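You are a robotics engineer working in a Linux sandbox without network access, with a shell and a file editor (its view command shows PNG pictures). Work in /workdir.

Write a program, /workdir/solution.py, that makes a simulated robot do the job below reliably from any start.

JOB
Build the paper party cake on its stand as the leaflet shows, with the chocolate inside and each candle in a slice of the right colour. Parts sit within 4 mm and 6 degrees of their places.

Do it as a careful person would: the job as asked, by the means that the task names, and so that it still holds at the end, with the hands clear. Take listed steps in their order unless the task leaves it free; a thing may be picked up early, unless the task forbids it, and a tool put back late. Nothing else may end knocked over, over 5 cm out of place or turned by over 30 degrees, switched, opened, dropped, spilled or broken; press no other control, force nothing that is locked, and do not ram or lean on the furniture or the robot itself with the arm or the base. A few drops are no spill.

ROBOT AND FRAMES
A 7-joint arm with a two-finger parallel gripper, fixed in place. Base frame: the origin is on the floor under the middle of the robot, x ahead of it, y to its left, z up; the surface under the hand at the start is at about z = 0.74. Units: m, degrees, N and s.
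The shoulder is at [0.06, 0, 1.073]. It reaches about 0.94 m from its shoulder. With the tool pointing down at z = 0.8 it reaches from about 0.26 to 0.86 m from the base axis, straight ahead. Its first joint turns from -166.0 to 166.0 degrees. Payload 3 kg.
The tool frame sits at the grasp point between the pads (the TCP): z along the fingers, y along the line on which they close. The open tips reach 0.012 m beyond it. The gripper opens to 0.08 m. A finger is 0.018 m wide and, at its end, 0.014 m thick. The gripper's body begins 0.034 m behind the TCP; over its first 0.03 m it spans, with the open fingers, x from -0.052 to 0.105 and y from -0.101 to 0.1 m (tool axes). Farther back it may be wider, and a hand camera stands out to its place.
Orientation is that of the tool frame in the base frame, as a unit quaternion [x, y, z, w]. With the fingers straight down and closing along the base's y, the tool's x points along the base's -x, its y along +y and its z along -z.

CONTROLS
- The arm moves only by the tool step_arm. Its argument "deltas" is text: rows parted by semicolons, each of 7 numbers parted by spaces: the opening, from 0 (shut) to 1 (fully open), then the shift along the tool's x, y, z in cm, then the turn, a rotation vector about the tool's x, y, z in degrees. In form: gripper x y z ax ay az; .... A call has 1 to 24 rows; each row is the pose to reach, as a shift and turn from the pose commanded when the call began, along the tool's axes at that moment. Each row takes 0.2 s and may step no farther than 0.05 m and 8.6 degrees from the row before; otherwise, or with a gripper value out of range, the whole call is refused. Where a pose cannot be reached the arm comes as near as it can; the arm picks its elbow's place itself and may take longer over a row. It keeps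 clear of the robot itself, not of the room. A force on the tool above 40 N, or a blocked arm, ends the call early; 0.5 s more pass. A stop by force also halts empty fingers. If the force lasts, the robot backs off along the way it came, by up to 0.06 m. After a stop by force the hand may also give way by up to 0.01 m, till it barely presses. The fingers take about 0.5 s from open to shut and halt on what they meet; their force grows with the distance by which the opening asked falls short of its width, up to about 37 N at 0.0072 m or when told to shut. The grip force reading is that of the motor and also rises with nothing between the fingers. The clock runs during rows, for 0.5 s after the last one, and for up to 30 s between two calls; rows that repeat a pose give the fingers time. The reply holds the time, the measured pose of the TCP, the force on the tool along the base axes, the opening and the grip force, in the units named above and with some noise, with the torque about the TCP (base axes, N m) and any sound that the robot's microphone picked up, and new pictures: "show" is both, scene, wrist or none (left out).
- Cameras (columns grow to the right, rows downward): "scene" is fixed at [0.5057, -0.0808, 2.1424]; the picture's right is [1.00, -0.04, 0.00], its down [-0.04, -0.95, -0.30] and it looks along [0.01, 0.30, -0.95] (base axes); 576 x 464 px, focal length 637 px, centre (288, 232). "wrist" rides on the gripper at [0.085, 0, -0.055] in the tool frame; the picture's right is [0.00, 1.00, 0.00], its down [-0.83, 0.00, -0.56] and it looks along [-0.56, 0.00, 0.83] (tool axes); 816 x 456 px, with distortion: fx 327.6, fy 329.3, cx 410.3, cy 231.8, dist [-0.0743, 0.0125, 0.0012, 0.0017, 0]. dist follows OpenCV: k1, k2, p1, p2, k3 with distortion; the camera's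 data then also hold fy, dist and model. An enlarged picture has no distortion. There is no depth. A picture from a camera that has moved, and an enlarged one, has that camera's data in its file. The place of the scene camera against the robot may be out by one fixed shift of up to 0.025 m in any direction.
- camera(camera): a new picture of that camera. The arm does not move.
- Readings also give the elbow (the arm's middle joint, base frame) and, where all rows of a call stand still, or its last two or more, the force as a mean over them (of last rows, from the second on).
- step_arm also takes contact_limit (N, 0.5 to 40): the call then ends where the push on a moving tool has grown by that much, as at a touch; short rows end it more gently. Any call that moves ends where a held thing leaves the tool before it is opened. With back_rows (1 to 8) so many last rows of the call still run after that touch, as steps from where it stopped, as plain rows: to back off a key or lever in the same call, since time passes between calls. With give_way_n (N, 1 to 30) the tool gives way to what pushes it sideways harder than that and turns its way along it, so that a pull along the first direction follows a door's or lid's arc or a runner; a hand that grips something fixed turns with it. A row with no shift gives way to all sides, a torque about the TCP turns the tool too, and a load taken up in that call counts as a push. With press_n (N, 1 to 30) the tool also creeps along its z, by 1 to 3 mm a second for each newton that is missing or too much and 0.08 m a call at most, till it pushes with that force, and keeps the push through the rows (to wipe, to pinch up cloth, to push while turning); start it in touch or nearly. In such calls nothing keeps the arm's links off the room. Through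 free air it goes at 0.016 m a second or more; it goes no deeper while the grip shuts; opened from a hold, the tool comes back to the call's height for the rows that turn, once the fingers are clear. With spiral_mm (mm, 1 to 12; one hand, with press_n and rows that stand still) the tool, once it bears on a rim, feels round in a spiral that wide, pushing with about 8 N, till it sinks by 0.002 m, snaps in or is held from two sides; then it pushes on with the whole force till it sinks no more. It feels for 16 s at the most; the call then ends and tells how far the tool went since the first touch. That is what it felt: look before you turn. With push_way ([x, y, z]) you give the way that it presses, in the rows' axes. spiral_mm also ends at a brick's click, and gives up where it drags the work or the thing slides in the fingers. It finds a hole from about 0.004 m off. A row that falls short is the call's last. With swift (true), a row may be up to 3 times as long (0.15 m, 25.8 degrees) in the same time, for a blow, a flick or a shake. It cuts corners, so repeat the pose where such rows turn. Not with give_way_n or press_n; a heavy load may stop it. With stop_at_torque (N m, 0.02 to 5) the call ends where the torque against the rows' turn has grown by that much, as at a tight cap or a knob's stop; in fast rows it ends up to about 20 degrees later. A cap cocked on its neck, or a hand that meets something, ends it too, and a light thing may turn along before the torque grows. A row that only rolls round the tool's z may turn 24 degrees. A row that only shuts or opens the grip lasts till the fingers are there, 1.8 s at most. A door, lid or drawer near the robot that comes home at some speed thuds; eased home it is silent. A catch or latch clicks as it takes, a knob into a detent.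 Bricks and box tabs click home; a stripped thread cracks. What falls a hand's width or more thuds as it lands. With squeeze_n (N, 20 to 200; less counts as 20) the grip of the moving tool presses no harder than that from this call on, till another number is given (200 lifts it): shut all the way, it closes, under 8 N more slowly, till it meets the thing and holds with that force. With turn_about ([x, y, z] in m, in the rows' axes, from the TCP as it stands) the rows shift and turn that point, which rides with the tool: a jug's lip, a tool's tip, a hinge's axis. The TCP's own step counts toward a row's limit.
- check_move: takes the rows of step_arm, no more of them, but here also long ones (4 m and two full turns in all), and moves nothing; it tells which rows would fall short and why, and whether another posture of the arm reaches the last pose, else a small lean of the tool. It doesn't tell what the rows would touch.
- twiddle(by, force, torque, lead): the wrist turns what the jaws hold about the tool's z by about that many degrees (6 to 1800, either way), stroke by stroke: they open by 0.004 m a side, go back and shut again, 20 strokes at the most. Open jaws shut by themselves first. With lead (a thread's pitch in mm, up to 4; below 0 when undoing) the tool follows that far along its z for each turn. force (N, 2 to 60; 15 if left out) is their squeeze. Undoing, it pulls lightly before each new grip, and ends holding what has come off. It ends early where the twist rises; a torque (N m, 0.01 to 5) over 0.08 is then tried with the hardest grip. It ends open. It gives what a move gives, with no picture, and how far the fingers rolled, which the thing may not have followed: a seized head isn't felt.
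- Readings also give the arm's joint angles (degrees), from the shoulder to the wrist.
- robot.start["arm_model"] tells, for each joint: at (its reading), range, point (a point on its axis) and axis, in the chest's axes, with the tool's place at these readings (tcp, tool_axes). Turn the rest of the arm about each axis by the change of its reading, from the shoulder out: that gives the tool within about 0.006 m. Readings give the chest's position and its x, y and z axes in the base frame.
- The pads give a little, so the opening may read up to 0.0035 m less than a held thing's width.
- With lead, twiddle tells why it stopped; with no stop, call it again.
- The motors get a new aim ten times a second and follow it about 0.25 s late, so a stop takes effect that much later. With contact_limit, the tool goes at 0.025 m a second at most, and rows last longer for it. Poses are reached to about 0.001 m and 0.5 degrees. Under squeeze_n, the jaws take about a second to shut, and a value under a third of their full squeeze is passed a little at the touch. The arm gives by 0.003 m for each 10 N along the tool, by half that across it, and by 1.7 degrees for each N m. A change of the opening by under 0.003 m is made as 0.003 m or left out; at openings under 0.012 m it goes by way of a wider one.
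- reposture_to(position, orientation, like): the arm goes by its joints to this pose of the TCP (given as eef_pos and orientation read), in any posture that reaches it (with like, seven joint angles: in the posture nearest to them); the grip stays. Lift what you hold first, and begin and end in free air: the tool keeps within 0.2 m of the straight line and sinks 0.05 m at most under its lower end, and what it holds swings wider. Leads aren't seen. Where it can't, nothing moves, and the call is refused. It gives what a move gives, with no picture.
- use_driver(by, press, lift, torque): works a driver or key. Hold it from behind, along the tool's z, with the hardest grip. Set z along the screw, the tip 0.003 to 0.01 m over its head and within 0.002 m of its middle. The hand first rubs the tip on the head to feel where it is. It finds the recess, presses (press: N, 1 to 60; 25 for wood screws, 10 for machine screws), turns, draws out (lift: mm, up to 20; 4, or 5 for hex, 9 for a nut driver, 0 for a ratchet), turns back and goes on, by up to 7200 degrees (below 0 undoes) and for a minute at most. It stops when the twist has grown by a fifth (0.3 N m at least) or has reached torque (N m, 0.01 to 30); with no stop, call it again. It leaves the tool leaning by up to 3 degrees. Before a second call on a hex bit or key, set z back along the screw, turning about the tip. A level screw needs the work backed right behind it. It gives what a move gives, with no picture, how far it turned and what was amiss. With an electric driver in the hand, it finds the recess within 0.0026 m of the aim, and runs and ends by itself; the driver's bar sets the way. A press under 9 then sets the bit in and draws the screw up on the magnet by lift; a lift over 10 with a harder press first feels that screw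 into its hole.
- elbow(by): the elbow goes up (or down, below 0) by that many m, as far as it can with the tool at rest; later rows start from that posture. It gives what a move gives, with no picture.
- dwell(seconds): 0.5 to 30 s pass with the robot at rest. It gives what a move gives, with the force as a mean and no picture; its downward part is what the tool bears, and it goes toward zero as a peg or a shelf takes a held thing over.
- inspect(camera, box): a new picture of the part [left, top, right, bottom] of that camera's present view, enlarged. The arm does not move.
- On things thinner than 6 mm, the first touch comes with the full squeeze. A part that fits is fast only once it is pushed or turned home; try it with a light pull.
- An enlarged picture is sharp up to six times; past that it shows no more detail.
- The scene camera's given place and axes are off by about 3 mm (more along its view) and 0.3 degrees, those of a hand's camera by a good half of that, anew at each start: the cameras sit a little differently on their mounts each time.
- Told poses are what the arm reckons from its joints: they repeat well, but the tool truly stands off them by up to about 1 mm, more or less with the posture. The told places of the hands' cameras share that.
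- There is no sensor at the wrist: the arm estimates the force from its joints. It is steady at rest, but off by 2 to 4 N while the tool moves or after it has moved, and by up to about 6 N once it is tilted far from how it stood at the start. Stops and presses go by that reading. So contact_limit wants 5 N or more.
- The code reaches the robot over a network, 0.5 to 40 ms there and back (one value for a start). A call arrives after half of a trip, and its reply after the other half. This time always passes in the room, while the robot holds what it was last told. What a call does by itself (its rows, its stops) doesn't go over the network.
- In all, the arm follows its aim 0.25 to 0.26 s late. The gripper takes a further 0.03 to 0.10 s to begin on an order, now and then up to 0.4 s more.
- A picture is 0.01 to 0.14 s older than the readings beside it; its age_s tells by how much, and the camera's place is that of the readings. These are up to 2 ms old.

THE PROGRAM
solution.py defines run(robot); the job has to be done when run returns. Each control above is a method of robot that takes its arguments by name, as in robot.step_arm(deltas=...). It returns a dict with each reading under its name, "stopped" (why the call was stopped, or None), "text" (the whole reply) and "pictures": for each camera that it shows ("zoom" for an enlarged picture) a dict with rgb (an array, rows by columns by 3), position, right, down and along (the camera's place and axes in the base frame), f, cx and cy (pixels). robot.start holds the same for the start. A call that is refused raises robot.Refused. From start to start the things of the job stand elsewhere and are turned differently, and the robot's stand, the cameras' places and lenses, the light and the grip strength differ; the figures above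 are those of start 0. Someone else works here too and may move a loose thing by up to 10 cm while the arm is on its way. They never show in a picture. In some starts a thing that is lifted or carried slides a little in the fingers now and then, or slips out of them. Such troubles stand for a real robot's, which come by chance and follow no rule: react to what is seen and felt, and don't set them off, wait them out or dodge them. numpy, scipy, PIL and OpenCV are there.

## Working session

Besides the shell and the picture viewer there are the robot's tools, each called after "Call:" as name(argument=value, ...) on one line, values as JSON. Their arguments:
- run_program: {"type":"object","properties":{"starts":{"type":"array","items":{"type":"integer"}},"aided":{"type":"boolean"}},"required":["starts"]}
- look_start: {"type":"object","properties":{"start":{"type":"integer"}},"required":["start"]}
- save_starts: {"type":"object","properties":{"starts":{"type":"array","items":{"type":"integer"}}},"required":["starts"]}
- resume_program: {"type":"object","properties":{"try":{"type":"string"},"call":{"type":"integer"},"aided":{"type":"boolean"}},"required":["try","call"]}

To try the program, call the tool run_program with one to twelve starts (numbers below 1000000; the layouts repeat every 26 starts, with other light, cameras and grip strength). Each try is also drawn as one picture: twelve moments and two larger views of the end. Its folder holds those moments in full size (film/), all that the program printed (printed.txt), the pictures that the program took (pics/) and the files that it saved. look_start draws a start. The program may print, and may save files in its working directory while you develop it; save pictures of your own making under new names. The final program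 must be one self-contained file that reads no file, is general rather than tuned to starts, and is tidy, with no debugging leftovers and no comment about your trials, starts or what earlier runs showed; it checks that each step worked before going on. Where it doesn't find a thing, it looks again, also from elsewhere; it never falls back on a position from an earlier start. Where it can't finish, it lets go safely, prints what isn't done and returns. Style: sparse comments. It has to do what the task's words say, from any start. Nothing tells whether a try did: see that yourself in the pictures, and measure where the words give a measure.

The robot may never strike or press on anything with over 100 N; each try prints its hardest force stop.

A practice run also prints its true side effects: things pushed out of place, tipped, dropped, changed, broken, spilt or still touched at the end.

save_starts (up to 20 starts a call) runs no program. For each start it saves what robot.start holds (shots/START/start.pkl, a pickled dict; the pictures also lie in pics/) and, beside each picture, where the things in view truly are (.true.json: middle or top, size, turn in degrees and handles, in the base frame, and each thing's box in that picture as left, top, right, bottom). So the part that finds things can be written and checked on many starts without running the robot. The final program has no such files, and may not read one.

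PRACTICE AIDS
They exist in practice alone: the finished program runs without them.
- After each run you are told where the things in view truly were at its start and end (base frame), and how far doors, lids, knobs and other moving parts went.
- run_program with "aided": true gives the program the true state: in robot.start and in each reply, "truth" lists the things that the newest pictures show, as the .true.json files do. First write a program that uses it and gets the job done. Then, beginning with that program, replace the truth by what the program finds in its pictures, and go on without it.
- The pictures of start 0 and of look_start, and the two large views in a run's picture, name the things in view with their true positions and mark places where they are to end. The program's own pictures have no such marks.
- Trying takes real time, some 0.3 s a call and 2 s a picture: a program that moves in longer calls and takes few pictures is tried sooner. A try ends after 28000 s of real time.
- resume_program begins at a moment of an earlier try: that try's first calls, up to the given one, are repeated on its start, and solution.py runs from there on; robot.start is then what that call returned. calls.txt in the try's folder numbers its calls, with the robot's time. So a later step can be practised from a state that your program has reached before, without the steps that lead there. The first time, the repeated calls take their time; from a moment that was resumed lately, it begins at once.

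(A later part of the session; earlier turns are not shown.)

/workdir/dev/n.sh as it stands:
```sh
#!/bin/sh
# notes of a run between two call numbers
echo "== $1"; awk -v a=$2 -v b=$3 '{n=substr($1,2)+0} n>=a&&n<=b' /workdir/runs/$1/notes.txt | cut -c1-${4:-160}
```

```bash
cd /workdir && grep -E "pinch|PRINT" runs/039_start122/notes.txt | head -16; sh dev/n.sh 039_start122 88 103 150; grep -E "CHOOSE|PRINT" runs/038_start126/notes.txt | head -8;  sh dev/n.sh 039_start126 140 160 150
```

```text
[53]  pinch None tries 1 51.1/2.6N
[100]  pinch None tries 10 51.1/2.2N
[102] PRINT Trying again: the pink slice was not gripped.
[111]  pinch None tries 1 51.1/2.5N
[138]  pinch None tries 3 48.1/18.4N
[160]  pinch None tries 1 51.1/2.5N
[179]  pinch None tries 1 51.1/2.8N
[223]  pinch None tries 8 51.8/0.1N
[225] PRINT Trying again: the brown slice was not gripped.
[235]  pinch None tries 1 51.1/2.9N
[267]  pinch None tries 4 57.0/3.0N
[320]  pinch None tries 5 57.0/2.7N
[334] PRINT Trying again: the pink top tier is not where it was.
[368]  pinch None tries 8 33.3/2.5N
[397] PRINT Trying again: the gold star clung to a finger.
[406] PRINT Trying again: the gold star clung to a finger.
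== 039_start122
[100]  pinch None tries 10 51.1/2.2N
[102] PRINT Trying again: the pink slice was not gripped.
[102] CHOOSE pink slice cost 0.6 pitch 10 w 51 tip 20.0 r 0.54
[39] CHOOSE pink slice cost 0.1 pitch 0 w 51 tip 20.0 r 0.78
[58] CHOOSE pink slice cost 0.3 pitch 0 w 51 tip 20.0 r 0.68
[78] CHOOSE pink slice cost 1.8 pitch 20 w 51 tip 20.0 r 0.51
[101] CHOOSE brown slice cost 1.2 pitch 0 w 51 tip 20.0 r 0.68
[126] CHOOSE brown slice cost 2.5 pitch 0 w 51 tip 20.0 r 0.60
[148] CHOOSE brown slice cost 40.4 pitch -20 w 63 tip 20.0 r 0.84
[172] CHOOSE brown slice cost 3.3 pitch 0 w 51 tip 20.0 r 0.57
[196] CHOOSE teal round tier box cost 4.8 pitch 40 w 58 tip 34.0 r 0.88
== 039_start126
[140] step 8 stop: None F [-1.5 -0.2 -0.8] z 0.8594 open 50.9 
[141]  held [ 0.   0.1 -0. ] [-0.1  0.  -0.1] [0.8, 0.8] open 50.9/3.1
[141]  cake [ 0.2  0.4 -0.2] [ 0.  0. -0.]  [0.85]
[142] step 6 stop: None F [-2.4  0.   1.7] z 0.8181 open 50.9 
[143]  held [-0.1 -0.1 -0.3] [ 0.2 -0.3  0.2] [0.93, 0.93] open 50.9/3.1
[143]  cake [-0.3 -0.1  0.1] [ 0.   0.  -0.1]  [0.84]
[143]  left -0.0
[146]  cake [0.2 0.  0.1] [0.  0.  0.1]  [0.83]
[146]  SITS  stand True [ 0.4  0.2 -0. ] tilt 0.0 yaw -0.3 [0.89, 0.91]
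[146]  SITS  stand True [ 0.4  0.2 -0. ] tilt 0.0 yaw -0.3 []
[146] PRINT Trying again: no way to take the brown slice.
[150]  coverage slice 0.79
[150] PRINT Trying again: no way to take the brown slice.
[154]  coverage slice 0.78
[154] PRINT Trying again: no way to take the brown slice.
[157]  coverage slice 0.78
[157] PRINT Trying again: no way to take the brown slice.
[160]  coverage slice 0.79
[160] PRINT Trying again: no way to take the brown slice.
```

```bash
cd /workdir; ls; wc -l src/*.py; cat src/e_arm.py
```

```text
build.sh
dev
pics
runs
shots
solution.py
src
start0
   93 src/a_head.py
  100 src/b_shape.py
  194 src/c_vision.py
  179 src/d_parts.py
  232 src/e_arm.py
  321 src/f_table.py
  544 src/g_job.py
 1663 total
# ---------------------------------------------------------------- hand and arm

DOWN = pose(R=np.diag([-1.0, 1.0, -1.0]))  # fingers down, camera looking along x
WIDEST = 80 * MM
SQUEEZE = 20
LIGHTEST_GRIP, FIRMEST_GRIP = 2.4, 5.5
PINCH_GIVE = 0.3 * MM  # of jaws and paper together, for each newton
TOUCH = 6
MOST_CALLS = 2500

FINGER = Shape().solid(cuboid((-9, 9), (0, 14), (-6, 12))).solid(
    [*cuboid((-9, 9), (2, 15), [-6]), *cuboid((-11, 11), (10, 26), (-24, -34))])
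PALM = Shape().solid([*cuboid((-20, 20), (-98, 98), [-34]), *cuboid((-27, 27), (-102, 102), [-55]),
                      *cuboid((-33, 33), (-103, 103), [-100])]).solid(cuboid((-53, -20), (-15, 15), (-84, -41)))
FINGER_SKIN = np.vstack([skin_of(hull, step * MM) for hull, step in zip(FINGER.hulls, (3.5, 6))])
BODY_SKIN = np.vstack([skin_of(hull, 9 * MM) for hull in PALM.hulls] + [
    skin_of(cuboid(*sides), step) * MM for *sides, step in (
        ((70, 106), (-16, 16), (-82, -43), 9), ((30, 75), (-17, 17), (-105, -58), 12),
        ((-52, 52), (-90, 90), (-165, -100), 30), ((-55, 55), (-55, 55), (-290, -165), 40))])
WRIST_SKIN = skin_of(cuboid((-150, -30), (-80, 80), (-265, -150)), 18) * MM  # x points away from the forearm


class Setback(Exception):
    """A step went wrong and can be tried again."""


class Obstacle(Setback):
    """The hand met something where nothing was expected."""


class Stuck(Exception):
    """The job can't go on."""


def jaws(opening):
    return [turn('z', side) @ pose((0, opening / 2, 0)) for side in (0, 180)]


def finger_skin(opening):
    return np.vstack([apply(jaw, FINGER_SKIN) for jaw in jaws(opening)])


class Arm:
    def __init__(self, robot):
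        self.robot, self.state, self.calls = robot, robot.start, 0
        self.aim, self.grip, self.gripped = self.pose, 1.0, None
        self.lens = robot.start['pictures']['wrist']
        self.mount, self.fix = inv(self.pose) @ View(self.lens).T, np.eye(4)
        model = robot.start['arm_model']
        _, shoulder, _, elbow, wrist, _, _ = np.array(model['point'])
        self.shoulder = shoulder + robot.start['chest position']
        self.upper, self.fore = norm(elbow - shoulder), norm(wrist - elbow)
        self.kink = np.arccos(unit(wrist - elbow) @ model['axis'][4])
        self.length = (model['tcp'] - wrist) @ model['axis'][6]
        self.offset = np.sqrt(((model['tcp'] - wrist) ** 2).sum() - self.length ** 2)
        self.twist_middle, self.twist_span = np.mean(model['range'][6]), np.ptp(model['range'][6]) / 2

    @property
    def pose(self):
        return pose(self.state['eef_pos'], Rotation.from_quat(self.state['orientation']).as_matrix())

    @property
    def opening(self):
        return self.state['opening']

    @property
    def holds(self):
        return self.gripped is not None and self.opening > self.gripped - 2.5 * MM and self.state['grip_force'] > 0.9

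    def call(self, name, **arguments):
        self.calls += 1
        if self.calls > MOST_CALLS:
            raise Stuck('too many attempts')
        reply = getattr(self.robot, name)(**arguments)
        if 'eef_pos' in reply:
            self.state = reply
        return reply

    def posture(self, poses):
        """With the elbow up: the reach to spare (m), the wrist's bend, and its twist from the middle of its range."""
        z = poses[:, :3, 2]
        hub = poses[:, :3, 3] - self.length * z - self.shoulder
        forearm = unit(hub * (1, 1, 0)) - 0.4 * UP
        for _ in range(4):
            side = unit(forearm - z * (forearm * z).sum(1, keepdims=True))
            wrist = hub - self.offset * side
            far = norm(wrist, axis=1, keepdims=True)
            fold = np.arccos(np.clip((self.fore ** 2 + far ** 2 - self.upper ** 2) / (2 * self.fore * far), -1, 1))
            slope = np.arcsin(wrist[:, 2:] / far) - fold - self.kink
            forearm = unit(wrist * (1, 1, 0)) * np.cos(slope) + UP * np.sin(slope)
        twist = heading([-(side * poses[:, :3, 0]).sum(1), (side * poses[:, :3, 1]).sum(1)])
        bend = np.degrees(np.arccos(np.clip((forearm * z).sum(1), -1, 1)))
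        return self.upper + self.fore - far[:, 0], bend, wrap(twist - self.twist_middle)

    def strain(self, poses, slack=0.0):
        """A cost for each pose, infinite where the arm can't take it."""
        spare, bend, twist = self.posture(poses)
        play = self.twist_span - np.abs(twist)
        cost = np.clip(1 - spare / 0.025, 0, 1) * 3 + np.clip(1 - bend / 35, 0, 1) * 4 + np.clip(1 - play / 45, 0, 1) * 3
        cost += 4 * (spare < 0.005)
        able = (spare > 0.001 - 0.002 * slack) & (spare < 0.44) & (bend > 12 - 4 * slack) & (play > 16 - 8 * slack)
        return np.where(able, cost, np.inf)

    def unfold(self, T):
        """Place, lean and heading, the last counted the way that the wrist can turn."""
        axis = np.cross(-UP, T[:3, 2])
        lean = unit(axis) * np.arctan2(norm(axis), -T[2, 2])
        facing = heading(-rotmat(-lean) @ T[:3, 0])
        near = heading(T[:3, 3] - self.shoulder) - self.twist_middle - self.posture(T[None])[2][0]
        return np.r_[T[:3, 3], lean, np.radians(near + wrap(facing - near))]

    def between(self, A, B, step=0.03):
        a, b = self.unfold(A), self.unfold(B)
        turned = np.degrees(norm(b[3:6] - a[3:6]) + abs(b[6] - a[6]))
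        n = int(max(apart(A, B) / step, turned / 7)) + 1
        return [pose(c[:3], rotmat(c[3:6])) @ turn('z', np.degrees(c[6])) @ DOWN for c in np.linspace(a, b, n + 1)[1:]]

    def follow(self, path, **options):
        """Runs through the poses; returns why it was stopped, if it was."""
        mended = False
        while path:
            part = path[:20]
            rows = [(self.grip, *(100 * T[:3, 3]), *np.degrees(rotvec(T))) for T in inv(self.aim) @ np.array(part)]
            deltas = ';'.join(' '.join(f'{value:.4f}' for value in row) for row in rows)
            stopped = self.call('step_arm', deltas=deltas, squeeze_n=SQUEEZE, **options)['stopped']
            short = stopped or apart(part[-1], self.pose) > 5 * MM
            self.aim = self.pose if short else nudged(part[-1], 0.4 * difference(part[-1], self.pose))
            if self.gripped is not None and not self.holds:
                raise Setback('the part slipped out of the fingers')
            if not short:
                path = path[20:]
            elif 'left the tool' in str(stopped):  # a light grip may be taken for a lost one
                k = max(int(np.argmin([norm(difference(self.aim, T) * (1, 1, 1, 0.2, 0.2, 0.2)) for T in part])), 1)
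                path = self.between(self.aim, path[k]) + path[k + 1:] if k < len(path) else []
            elif stopped or mended or norm(self.state['force']) > TOUCH or apart(part[-1], self.pose) > 15 * MM:
                return stopped or 'fell short'
            else:
                mended, path = True, self.between(self.aim, part[-1]) + path[20:]
        return None

    def move(self, T, step=0.02, **options):
        return self.follow(self.between(self.aim, T, step) + [T], **options)

    def open_to(self, width):
        self.grip, self.gripped = float(np.clip(width / WIDEST, 0, 1)), None
        self.follow([self.aim] * 2)

    def pinch(self, width):
        """Grips a paper part lightly. The jaws crush what stands a millimetre in their way, so the touch is
        left to their shortest stroke, which runs a little past the opening asked."""
        least, more = width + 1.3 * MM, 0.5 * MM
        for _ in range(9):
            self.open_to(least + more + 4 * MM)
            self.open_to(least + more)
            start = self.opening
            if start < least:
                more += 0.3 * MM
                continue
            for stroke in (2.05 * MM, 2.4 * MM):
                if self.opening > start - 0.8 * MM and self.state['grip_force'] < 1:
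                    self.open_to(start - stroke)
            if self.state['grip_force'] > LIGHTEST_GRIP:
                self.gripped = self.opening
                return
            least, more = start - (FIRMEST_GRIP - self.state['grip_force']) * PINCH_GIVE, 0.5 * MM

    def clasp(self, width):
        """Grips a firm part with the least steady squeeze."""
        self.open_to(0)
        if width - 4 * MM < self.opening < width + 2 * MM:
            self.gripped = self.opening

    def raise_elbow(self):
        across = np.cross(UP, unit((self.pose[:3, 3] - self.length * self.pose[:3, 2] - self.shoulder) * (1, 1, 0)))
        if abs((self.state['elbow'] - self.shoulder) @ across) > 0.06:
            self.call('elbow', by=0.2)
            self.aim = self.pose

    def look(self, points=None):
        """A picture of the hand's camera, enlarged about the points if any are given."""
        size = np.array(self.lens['rgb'].shape[1::-1])
        share = 1.0
        if points is not None:
            c = apply(inv(self.pose @ self.mount @ self.fix), points)
            xy = np.clip(c[:, :2] / np.maximum(c[:, 2:], 0.02), -1.5, 1.5)
            xy = xy * np.polyval([*self.lens['dist'][1::-1], 1], (xy ** 2).sum(1, keepdims=True))
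            pixels = np.clip(xy * (self.lens['f'], self.lens['fy']) + (self.lens['cx'], self.lens['cy']), 0, size)
            share = max((np.ptp(pixels, axis=0) / size).max() + 0.04, 1 / 6)
        if share < 0.9:
            half = share * size / 2
            middle = np.clip((pixels.min(0) + pixels.max(0)) / 2, half, size - half)
            box = [int(value) for value in (*(middle - half), *(middle + half))]
            view = View(self.call('inspect', camera='wrist', box=box)['pictures']['zoom'])
        else:
            view = View(self.call('camera', camera='wrist')['pictures']['wrist'])
        view.tool = pose(self.pose[:3, 3], (view.T @ inv(self.mount))[:3, :3])
        view.T = view.tool @ self.mount @ self.fix
        solids = PALM.solids_at(view.tool) + [s for jaw in jaws(self.opening) for s in FINGER.solids_at(view.tool @ jaw)]
        view.hand = [planes - (0, 0, 0, 1.2 * MM) for planes in solids]
        return view

    def facing(self, point, distance, bearing, slope):
        """The tool's pose from which the camera looks at the point, down by slope degrees."""
        T = turn('z', bearing) @ DOWN @ turn('y', slope - np.degrees(np.arcsin(self.mount[2, 2])))
        camera = T @ self.mount
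        return shifted(T, point - camera[:3, 2] * distance - camera[:3, 3])


class Relief:
    """The heights of all that stands on the table, widened by four margins."""
    TIGHT, FAIR, WIDE, AMPLE = range(4)
    CORNER = np.array([-0.7, -0.45, 0.0])

    def __init__(self, mat, hulls):
        self.frame = shifted(inv(mat), -self.CORNER)
        heights = np.full((1000, 1400), -MAT_THICKNESS, np.float32)
        for hull in sorted((apply(self.frame, hull) for hull in hulls), key=lambda hull: hull[:, 2].max()):
            outline = cv2.convexHull((hull[:, :2] / MM * 16).astype(np.int32))
            cv2.fillConvexPoly(heights, outline, float(hull[:, 2].max()), shift=4)
        self.maps = []
        for size in (3, 7, 11, 21):
            heights = cv2.dilate(heights, cv2.getStructuringElement(cv2.MORPH_ELLIPSE, (size, size)))
            self.maps.append(heights)

    def room(self, poses, points):
        """For each margin and pose, the least height of the points over the relief."""
        M = (self.frame @ poses).astype(np.float32)
        x, y, z = np.moveaxis(M[:, :3, :3] @ points.T.astype(np.float32) + M[:, :3, 3:], 1, 0)
        cells = np.clip(y / MM + 0.5, 0, 999).astype(int) * 1400 + np.clip(x / MM + 0.5, 0, 1399).astype(int)
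        return np.array([(z - heights.take(cells)).min(1) for heights in self.maps])
```

```bash
cd /workdir; sed -n 1,420p src/g_job.py
```

```text
# ---------------------------------------------------------------- building

PITCHES = (0, 10, -10, 20, -20, 30, -30, 40, -40)
STEEP_PITCHES = (30, -30, 40, -40, 50, -50, 60, -60, 70, 80)
GAP_TO_TAKE, GAP_TO_LEAVE = 10 * MM, 6 * MM
SEATED = 1.3 * MM

# on the host, at an offset in its frame, turned by yaw against the stand or by any multiple of period more
Seat = namedtuple('Seat', 'host offset yaw period')


def grasp_at(x, y, z, across, pitch, back=0):
    return pose(np.array([x, y, z]) * MM) @ turn('z', across - 90) @ pose((back * MM, 0, 0)) @ DOWN @ turn('y', pitch)


def grasps(kind, stretched=False):
    """Poses of the tool in the part's frame, each with the width that it holds and a cost.
    Stretched ones lean far and hold with the very fingertips."""
    for (n, (x, y, across, width)), (m, tip), flip, pitch in itertools.product(
            enumerate(kind.grips), enumerate(kind.tips), (0, 180) if kind.period == 360 else (0,),
            STEEP_PITCHES if stretched else PITCHES):
        cost = 3 * (n > 0) + 1.5 * m + (abs(pitch) / 20) ** 1.5 + max(-pitch, 0) / 20 + 6 * (pitch < -30)
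        cost += 5 * (kind is CANDLE and 30 < pitch < 80)  # the camera would see it end on
        shifts = [(0, 0)]
        if stretched and kind.give:
            shifts += [(6, 0)] + list(itertools.product((13, 17), (0, 8, -8))) * (kind is SLICE and n == 0)
        for back, skew in shifts:
            grasp = grasp_at(x, y, tip + np.abs(flat(pitch)[:2]) @ (12, 9), across + flip + skew, pitch, back * np.sign(pitch))
            yield grasp, width * MM, cost + back / 3 + abs(skew) / 4


def lying_grasps(kind):
    """Grasps of a lying stick with a corner of the fingertips; those that slant toward its foot can stand it up."""
    for pitch, side in itertools.product((45, 55, 65, 90, 110, 130), (1, -1)):
        cos, sin, _ = flat(pitch)
        z, back = (25 if kind is STAR else 36) + 12 * cos - 9 * sin, 12 * sin + 9 * abs(cos) - 2.5
        yield grasp_at(0, 0, z, 0, pitch * side, back * side), 7 * MM, (side < 0) + pitch / 20


def spins(period):
    return np.array([turn('z', a) for a in range(0, 360, period or 6)])


def tip_height(grasp, width):
    return apply(grasp, finger_skin(width))[:, 2].min()


class Builder(Table):
    as_taken = None
    due = ()  # the parts of the present step

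    def built(self):
        return [part for part in self.parts if part.seat]

    def place_of(self, seat):
        return pose(apply(level(seat.host.T), seat.offset), self.stand.T[:3, :3]) @ turn('z', seat.yaw)

    def seats(self, part):
        """The free places for this part in the cake."""
        kind = part.kind
        if kind is SLICE:
            seats = [Seat(self.stand, tuple(flat(bay) * BAY_RADIUS), bay, kind.period) for bay in BAYS[part.colour]]
        else:
            under, height = STACK[kind]
            seats = [Seat(host, (0, 0, height * MM), 0, kind.period) for host in [self.stand] + self.built()
                     if host.kind is under and (kind is not CANDLE or host.colour == CANDLE_GOES_IN[part.colour])]
        return [seat for seat in seats if part in self.due and self.is_free(seat, part)]

    def sockets(self, part):
        """Where a stick can stand for a while: out of the way in a slice that isn't its own, later in a holder."""
        if not part.kind.housed:
            return []
        if part in self.due or self.due[0].kind is CANDLE:
            seats = [Seat(thing, (0, 0, 0), 0, 0) for thing in self.fixtures if thing.kind is HOLDER]
        else:
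            seats = [Seat(host, (0, 0, STACK[CANDLE][1] * MM), host.seat.yaw, part.kind.period) for host in self.built()
                     if host.kind is SLICE and (part.kind is STAR or host.colour != CANDLE_GOES_IN[part.colour])]
        return [seat for seat in seats if self.is_free(seat, part)]

    def is_free(self, seat, part):
        T = self.place_of(seat)
        return not any(other.seat == seat or other.kind.housed and apart(other.T, T) < 0.012 for other in self.things([part]))

    def waysides(self, part):
        """Clear places on the mat where the part can be set down to be taken anew."""
        places = cuboid(np.arange(-0.33, 0.34, 0.015), np.arange(-0.17, 0.075, 0.015), [0])
        poses = np.array([self.mat.T @ pose(place) for place in places])
        relief, size = self.relief(part), norm(part.kind.shape.corners[:, :2], axis=1).max()
        cost = 10 * np.abs(norm(poses[:, :2, 3], axis=1) - 0.55)
        for radius in np.arange(0, size + 0.065, 5 * MM):
            taken = relief.room(poses, ring(radius, MM, 48))[Relief.WIDE] < 0
            cost[taken] += np.inf if radius < size + 5 * MM else 1
        return [Seat(self.mat, tuple(places[k]), 0, 0) for k in np.argsort(cost)[:40:5] if np.isfinite(cost[k])]

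    def heights(self, kind, seat, grasp, width):
        """How far over the seat the part first meets it, and how far over it the fingers must let go."""
        if seat.host is self.mat:
            return 0.0, 0.0
        return kind.entry, max(kind.rim + 1.2 * MM - tip_height(grasp, width), 0.0)

    def hindrance(self, relief, poses, opening, point):
        """Awkwardness, and more where something stands between the camera and the point (in the tool's frame)."""
        blind = relief.room(poses, np.linspace(point, self.arm.mount[:3, 3], 25)[2:])[Relief.TIGHT] < 0
        return self.awkwardness(relief, poses, opening) + 5 * blind + np.abs(self.arm.posture(poses)[2]) / 300

    def landings(self, relief, kind, grasp, width, seats):
        """The ways to set down a part held like that, the least awkward first: cost, seat and the tool's pose."""
        found = []
        for seat in seats:
            rise = self.heights(kind, seat, grasp, width)[1]
            poses = shifted(self.place_of(seat), UP * rise) @ spins(seat.period) @ grasp
            costs = self.hindrance(relief, poses, width + GAP_TO_LEAVE, apply(inv(grasp), UP * (kind.rim + 3 * MM)))
            found += [(cost, seat, tool) for cost, tool in zip(costs, poses) if np.isfinite(cost)]
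        return sorted(found, key=lambda landing: landing[0])

    def plans(self, part, stretched=False, without=()):
        """The ways to take the part; one that serves for a seat costs less than one that needs a stop."""
        relief, kind = self.relief(part, *without), part.kind
        seats = self.seats(part) or self.sockets(part)
        stops = self.sockets(part) if part.lying else []
        for grasp, width, cost in itertools.chain(grasps(kind, stretched), lying_grasps(kind) if part.lying else ()):
            turned = spins(kind.period) @ grasp
            costs = cost + self.hindrance(relief, part.T @ turned, width + GAP_TO_TAKE, apply(inv(grasp), UP * kind.height / 2))
            if np.isfinite(costs.min()):
                landing = min([30] + [cost + 12 * (seat not in seats)
                                      for cost, seat, _ in self.landings(relief, kind, grasp, width, seats + stops)])
                yield costs.min() + landing, part, turned[costs.argmin()], width

    def in_the_way(self, part):
        """The sticks that have to leave their holders before the part can be taken."""
        sticks = [thing for thing in self.things(self.due) if self.sockets(thing) and self.holders_at(thing.T)]

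        def enough(group):
            return any(any(self.plans(part, stretched, group)) for stretched in (False, True))

        if not enough(sticks):
            return []
        for stick in sorted(sticks, key=lambda stick: -apart(stick.T, part.T)):
            if enough(rest := [other for other in sticks if other is not stick]):
                sticks = rest
        return sticks

    def choose(self, parts):
        """The best grasp on any of the parts, or else on a stick that stands in the way."""
        if parts[0] in self.due and not self.seats(parts[0]):
            parts = [thing for thing in self.things(self.due) if thing.kind is CANDLE and not thing.seat
                     and not self.holders_at(thing.T)] or parts
        for stretched in (False, True):
            plans = sorted((plan for part in parts for plan in self.plans(part, stretched)), key=lambda plan: plan[0])
            for cost, part, grasp, width in plans[:12]:
                if self.route(self.relief(), self.clear_of(part, part.T @ grasp)):
                    return cost, part, grasp, width
        for part in parts * (parts[0] in self.due):
            if sticks := self.in_the_way(part):
                return self.choose(sticks)
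        for part in parts:
            part.forget()
        raise Setback(f'no way to take the {parts[0]}')

    # -- looking closely

    def close_up(self, *point_sets, margin=8 * MM):
        points = np.vstack(point_sets)
        return self.arm.look(np.vstack([points + margin * axis for axis in np.vstack([np.eye(3), -np.eye(3)])]))

    def screens(self, part):
        """The solids that may hide the part, which the holder or box that it is in doesn't."""
        own = [thing for thing in self.parts if thing.kind is BOX and part.kind is CHOCOLATE]
        return self.blockers(part, *own, *self.holders_at(part.T) * (part.shape is part.kind.housed))

    def sight(self, part):
        """Sets a loose part's pose by a close picture."""
        view, blockers = self.close_up(part.corners), self.screens(part)
        leans = askew(part.T) or part.kind.housed and part.shape is not part.kind.housed
        spread = doubt((2, 2, 1), (3, 3, 3) if leans else (0.5, 0.5, 3))
        T, share = fit(part.shape, view, part.T, spread, blockers, FROM_AFAR)
        if share < 0.75:
            guesses = search(part.shape, view, [shifted(part.T, UP * z * MM) for z in (-3, 0, 3)], 8 * MM, 0.8 * MM, blockers)
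            T, share = best_of((T, share + 0.04), *(fit(part.shape, view, guess, spread, blockers) for guess in guesses))
        if share < 0.55:
            part.forget()
            raise Setback(f'the {part} is not where it was')
        part.T = self.settled(part.kind, T, view.eye, part.kind.bottom(part.T)) if part.lying else T

    def sight_held(self, view):
        """Finds how the part sits in the fingers; it is squashed a little, and may have slid or swung."""
        kind, shape, tool, blockers = self.held.kind, self.held.shape, view.tool, self.screens(self.held)
        give = 1 - kind.give * self.arm.state['grip_force'] / self.width
        squash = inv(self.as_taken) @ np.diag([1, give, 1, 1]) @ self.as_taken
        swing = 1 if kind is CHOCOLATE else 4

        def refine(T, reaches=(3, 2, 1.2, 0.7, 0.5)):
            spread = doubt((2, 1, 2), (1, swing, 2), tool, T[:3, 3] - tool[:3, 3])
            return fit(shape, view, T, spread, blockers, reaches)

        expected = tool @ self.as_taken @ squash
        if visible_edges(view, shape, expected, blockers)[0][:, 6].sum() < 0.16 * shape.bulk:
            return
        fits = [refine(expected, (0.7, 0.5, 0.5)), refine(expected)]
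        if best_of(*fits)[1] < 0.8:
            guesses = [tool @ turn('y', a * swing) @ self.as_taken @ squash for a in range(-7, 8)]
            guesses = search(shape, view, guesses, 16 * MM, 0.8 * MM, blockers, tool[:3, [0, 2]].T)
            fits += map(refine, guesses[:5])
        T, share = max(fits, key=lambda result: result[1] - 0.012 / MM * norm(
            apply(result[0] - expected, shape.corners), axis=1).max())
        if share < 0.5:
            raise Setback(f'the {self.held} is not seen in the fingers')
        self.in_hand = inv(tool) @ T @ inv(squash)
        slide = difference(self.as_taken, self.in_hand)
        if norm(slide[:3]) > 3 * MM or norm(slide[3:]) > np.radians(4):
            self.as_taken = self.in_hand
        view.hand += shape.solids_at(T)

    def sight_cake(self, view, host=None):
        """Sets the poses of the stand and all on it as this picture shows them."""
        things = [self.stand] + self.built()
        whole = Shape()
        for thing in things:
            whole.join(thing.kind.shape, inv(self.stand.T) @ thing.T)
        T, share = fit(whole, view, self.stand.T, doubt((1.5, 1.5, 1), (0.1, 0.1, 0.5)), self.blockers(*things))
        if share > 0.4:
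            change = level(T) @ inv(self.stand.T)
            for thing in things:
                thing.T = change @ thing.T
        if host not in (None, self.stand, self.mat):
            for play, reaches in ((0.7, (1.5, 1, 0.7, 0.5)), (3, FROM_AFAR)):
                spread = doubt((play, play, 0.3), (0.2, 0.2, 1.5))
                T, share = fit(host.kind.shape, view, host.T, spread, self.blockers(host), reaches)
                if share > 0.5:
                    host.T = T
                    break

    # -- taking and setting down

    def clear_of(self, part, tool):
        """The pose from which the open fingers come down on the part."""
        way = unit(UP - tool[:3, 1] * tool[2, 1])
        if part.kind is STAR and abs(tool[:3, 1] @ part.T[:3, 0]) > 0.7:  # held by its stick, under its points
            way = -part.T[:3, 1] * np.sign(tool[:3, 2] @ part.T[:3, 1])
        rise = (part.corners @ way).max() - (apply(tool, finger_skin(WIDEST)) @ way).min() + 10 * MM
        return shifted(tool, way * max(rise, 8 * MM))

    def grip(self, parts):
        arm = self.arm
        _, part, grasp, width = self.choose(parts)
        self.travel(self.clear_of(part, part.T @ grasp))
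        arm.open_to(width + GAP_TO_TAKE)
        self.sight(part)
        if not np.isfinite(self.awkwardness(self.relief(part), (part.T @ grasp)[None], width + GAP_TO_LEAVE)[0]):
            raise Setback(f'the {part} has to be taken another way')
        above = self.clear_of(part, part.T @ grasp)
        try:
            arm.move(above)
            for limit in (TOUCH, TOUCH + 2, TOUCH + 2):
                touched = arm.move(part.T @ grasp, contact_limit=limit)
                if touched and apart(part.T @ grasp, arm.pose) < 2 * MM:
                    arm.move(shifted(arm.pose, UP * 1.2 * MM))
                    break
                if touched and limit > TOUCH:
                    raise Obstacle(f'something is in the way at the {part}')
                self.sight(part)
                if apart(part.T @ grasp, arm.pose) < 1 * MM:
                    break
            self.in_hand = self.as_taken = inv(arm.pose) @ part.T
            (arm.pinch if part.kind.give else arm.clasp)(width)
            if not arm.holds:
                raise Setback(f'the {part} was not gripped')
        except Setback:
            arm.open_to(width + GAP_TO_TAKE)
            arm.move(above)
            raise
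        self.held, self.width = part, width
        if part.kind.housed:
            part.shape = part.kind.shape

    def take(self, parts):
        self.grip(parts)
        self.run_path(self.arm.between(self.arm.aim, shifted(self.arm.aim, UP * 20 * MM), 5 * MM))

    def over(self, seat, gap):
        """The tool's pose that holds the part so far over its seat, turned as little as need be."""
        T = self.place_of(seat)
        yaw = heading(level(inv(T) @ self.arm.pose @ self.in_hand)[:2, 0])
        return shifted(T @ turn('z', yaw - wrap(yaw, seat.period) if seat.period else yaw), UP * gap) @ inv(self.in_hand)

    def line_up(self, seat, gap):
        """Brings the held part over its seat, by pictures that show both."""
        arm, kind = self.arm, self.held.kind
        for attempt in range(5):
            around = apply(self.place_of(seat), ring(45, kind.rim / MM, 8) * MM)
            view = self.close_up(apply(arm.pose @ self.in_hand, kind.shape.corners), around, margin=4 * MM)
            self.sight_held(view)
            self.sight_cake(view, seat.host)
            goal = self.over(seat, gap)
            miss = difference(arm.pose @ self.in_hand, goal @ self.in_hand)
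            if attempt and np.hypot(*miss[:2]) < (0.4 + 0.1 * attempt) * MM and norm(miss[3:]) < np.radians(1):
                return
            if not np.isfinite(self.awkwardness(self.relief(), goal[None], self.width)[0]):
                raise Setback(f'the {self.held} has turned in the fingers')
            above = shifted(goal, UP * 4 * MM)
            if arm.follow(arm.between(arm.aim, above) + [above, goal, goal], contact_limit=TOUCH + 2):
                raise Setback(f'the {self.held} met something over its seat')

    def lower(self, seat, rise):
        """Lowers the part until it bears; returns how far over its seat it then is."""
        arm, kind = self.arm, self.held.kind
        for push in (TOUCH, 10):
            arm.move(self.over(seat, rise or -(0.3 * push - 0.8) * MM), 5 * MM, contact_limit=push)
            view = self.close_up(apply(arm.pose @ self.in_hand, kind.shape.corners), margin=15 * MM)
            with contextlib.suppress(Setback):  # little shows of a part that is home
                self.sight_held(view)
            self.sight_cake(view)
            miss = (arm.pose @ self.in_hand - self.place_of(seat))[:3, 3] - UP * rise
            if miss[2] < SEATED or norm(miss[:2]) > 1.5 * MM:
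                break
        return miss[2]

    def carry(self, aside):
        """Takes the held part over its seat, or else over a place from which it can be taken anew."""
        part, grasp, relief = self.held, inv(self.in_hand), self.relief()
        for places in (self.seats, self.sockets if part.kind.housed else self.waysides)[aside:]:
            for _, seat, tool in self.landings(relief, part.kind, grasp, self.width, places(part))[:12]:
                entry, rise = self.heights(part.kind, seat, grasp, self.width)
                if path := self.route(relief, shifted(tool, UP * (entry - rise + ROOM_TO_SLIDE + 1 * MM))):
                    self.run_path(path)
                    return seat, entry, rise
        self.drop_off()
        raise Setback(f'the {part} has to be taken anew')

    def put(self, aside):
        arm, part = self.arm, self.held
        seat, entry, rise = self.carry(aside)
        self.line_up(seat, entry + (6 if part.kind.housed else 3) * MM)
        if self.lower(seat, rise) > (3 if part.kind.housed else 1) * SEATED:
            self.run_path(arm.between(arm.aim, self.over(seat, entry + 8 * MM), 10 * MM))
            raise Setback(f'the {part} did not go home')
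        part.T = shifted(arm.pose @ self.in_hand, -UP * rise)
        self.let_go(part)
        self.check(part, seat)

    def let_go(self, part):
        arm, self.held = self.arm, None
        arm.open_to(self.width + GAP_TO_LEAVE)
        arm.move(self.clear_of(part, arm.aim), 10 * MM)
        if part.kind.housed:
            arm.clasp(self.width)
            if arm.holds:
                self.held = part
                raise Setback(f'the {part} clung to a finger')
            arm.open_to(self.width + GAP_TO_LEAVE)

    def drop_off(self):
        """Lets go as low as can be over a clear place, turned so that the part is easy to take again."""
        arm, part, relief = self.arm, self.held, self.relief()
        load = np.vstack([finger_skin(self.width + GAP_TO_TAKE), apply(self.in_hand, part.kind.skin)])
        options = []
        for seat, yaw in itertools.product(self.waysides(part)[:3], range(0, 360, 60)):
            tool = self.place_of(seat) @ turn('z', yaw) @ DOWN
            tool = shifted(tool, UP * (self.mat.T[2, 3] - apply(tool, load)[:, 2].min() + 1 * MM))
            if np.isfinite(self.awkwardness(relief, tool[None], self.width + GAP_TO_TAKE)[0]):
                part.T = tool @ self.in_hand
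                options.append((min([99] + [plan[0] for plan in self.plans(part)]), tool))
        for _, tool in sorted(options, key=lambda option: option[0]):
            if path := self.route(relief, shifted(tool, UP * 30 * MM)):
                self.run_path(path)
                arm.move(tool, contact_limit=TOUCH)
                part.T = arm.pose @ self.in_hand
                self.let_go(part)
                return part.forget()
        raise Setback(f'no way to set the {part} down')

    def sight_placed(self, part, seat, view):
        """The part's pose and the share borne out: squarely home, unless the picture shows it otherwise."""
        shape, blockers = part.shape, self.screens(part)
        home = level(pose((*part.T[:2, 3], self.place_of(seat)[2, 3]), part.T[:3, :3]))
        home, fair = fit(shape, view, home, doubt((2, 2, 0.15), (0.1, 0.1, 2)), blockers, FROM_AFAR)
        T, share = fit(shape, view, part.T, doubt((1.5, 1.5, 1.5), (3, 3, 2)), blockers)
        return T if share > fair + 0.1 and T[2, 3] > home[2, 3] else home, max(fair, share)

    def check_inside(self, part, seat):
        """Looks into the box for the chocolate's colour."""
        for aside in (0, 90):
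            if self.view_from_near(self.place_of(seat)[:3, 3], 0.18, aside, 85):
                view = self.arm.look(self.stand.corners)
                if self.coverage(view, colour_masks(view, self.gains)[part.colour], BOX, seat.host.T) > 0.03:
                    part.T, part.seat = self.place_of(seat), seat
                    return
        part.forget()
        raise Setback(f'the {part} is not in the box')

    def check(self, part, seat):
        """Sees whether the part sits where it was put, and looks again from elsewhere if it doesn't seem to."""
        final = seat in self.seats(part)
        if final and part.kind is CHOCOLATE:
            return self.check_inside(part, seat)
        best = (part.T, 0.0)
        for view_point in (None, (0.18, 0, 65), (0.18, 90, 50)):
            if view_point is None or self.view_from_near(part.T[:3, 3], *view_point):
                view = self.close_up(part.corners, margin=15 * MM)
                self.sight_cake(view)
                T, share = best = best_of(best, self.sight_placed(part, seat, view))
                if share > 0.55 and (not final or self.sits(T, seat)):
                    break
        if best[1] < 0.5:
            part.forget()
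            raise Setback(f'the {part} is not where it was put')
        part.T = best[0]
        if final:
            if not self.sits(part.T, seat):
                raise Setback(f'the {part} sits badly')
            part.seat = seat

    def yaw_in(self, T, seat):
        return wrap(heading((inv(self.place_of(seat)) @ T)[:2, 0]), seat.period) if seat.period else 0

    def sits(self, T, seat, within=3 * MM):
        return apart(T, self.place_of(seat)) < within and tilt(T) < 5 and abs(self.yaw_in(T, seat)) < 3.5

    def straighten(self, part, seat):
        """Turns a stick back without drawing it from its hole."""
```

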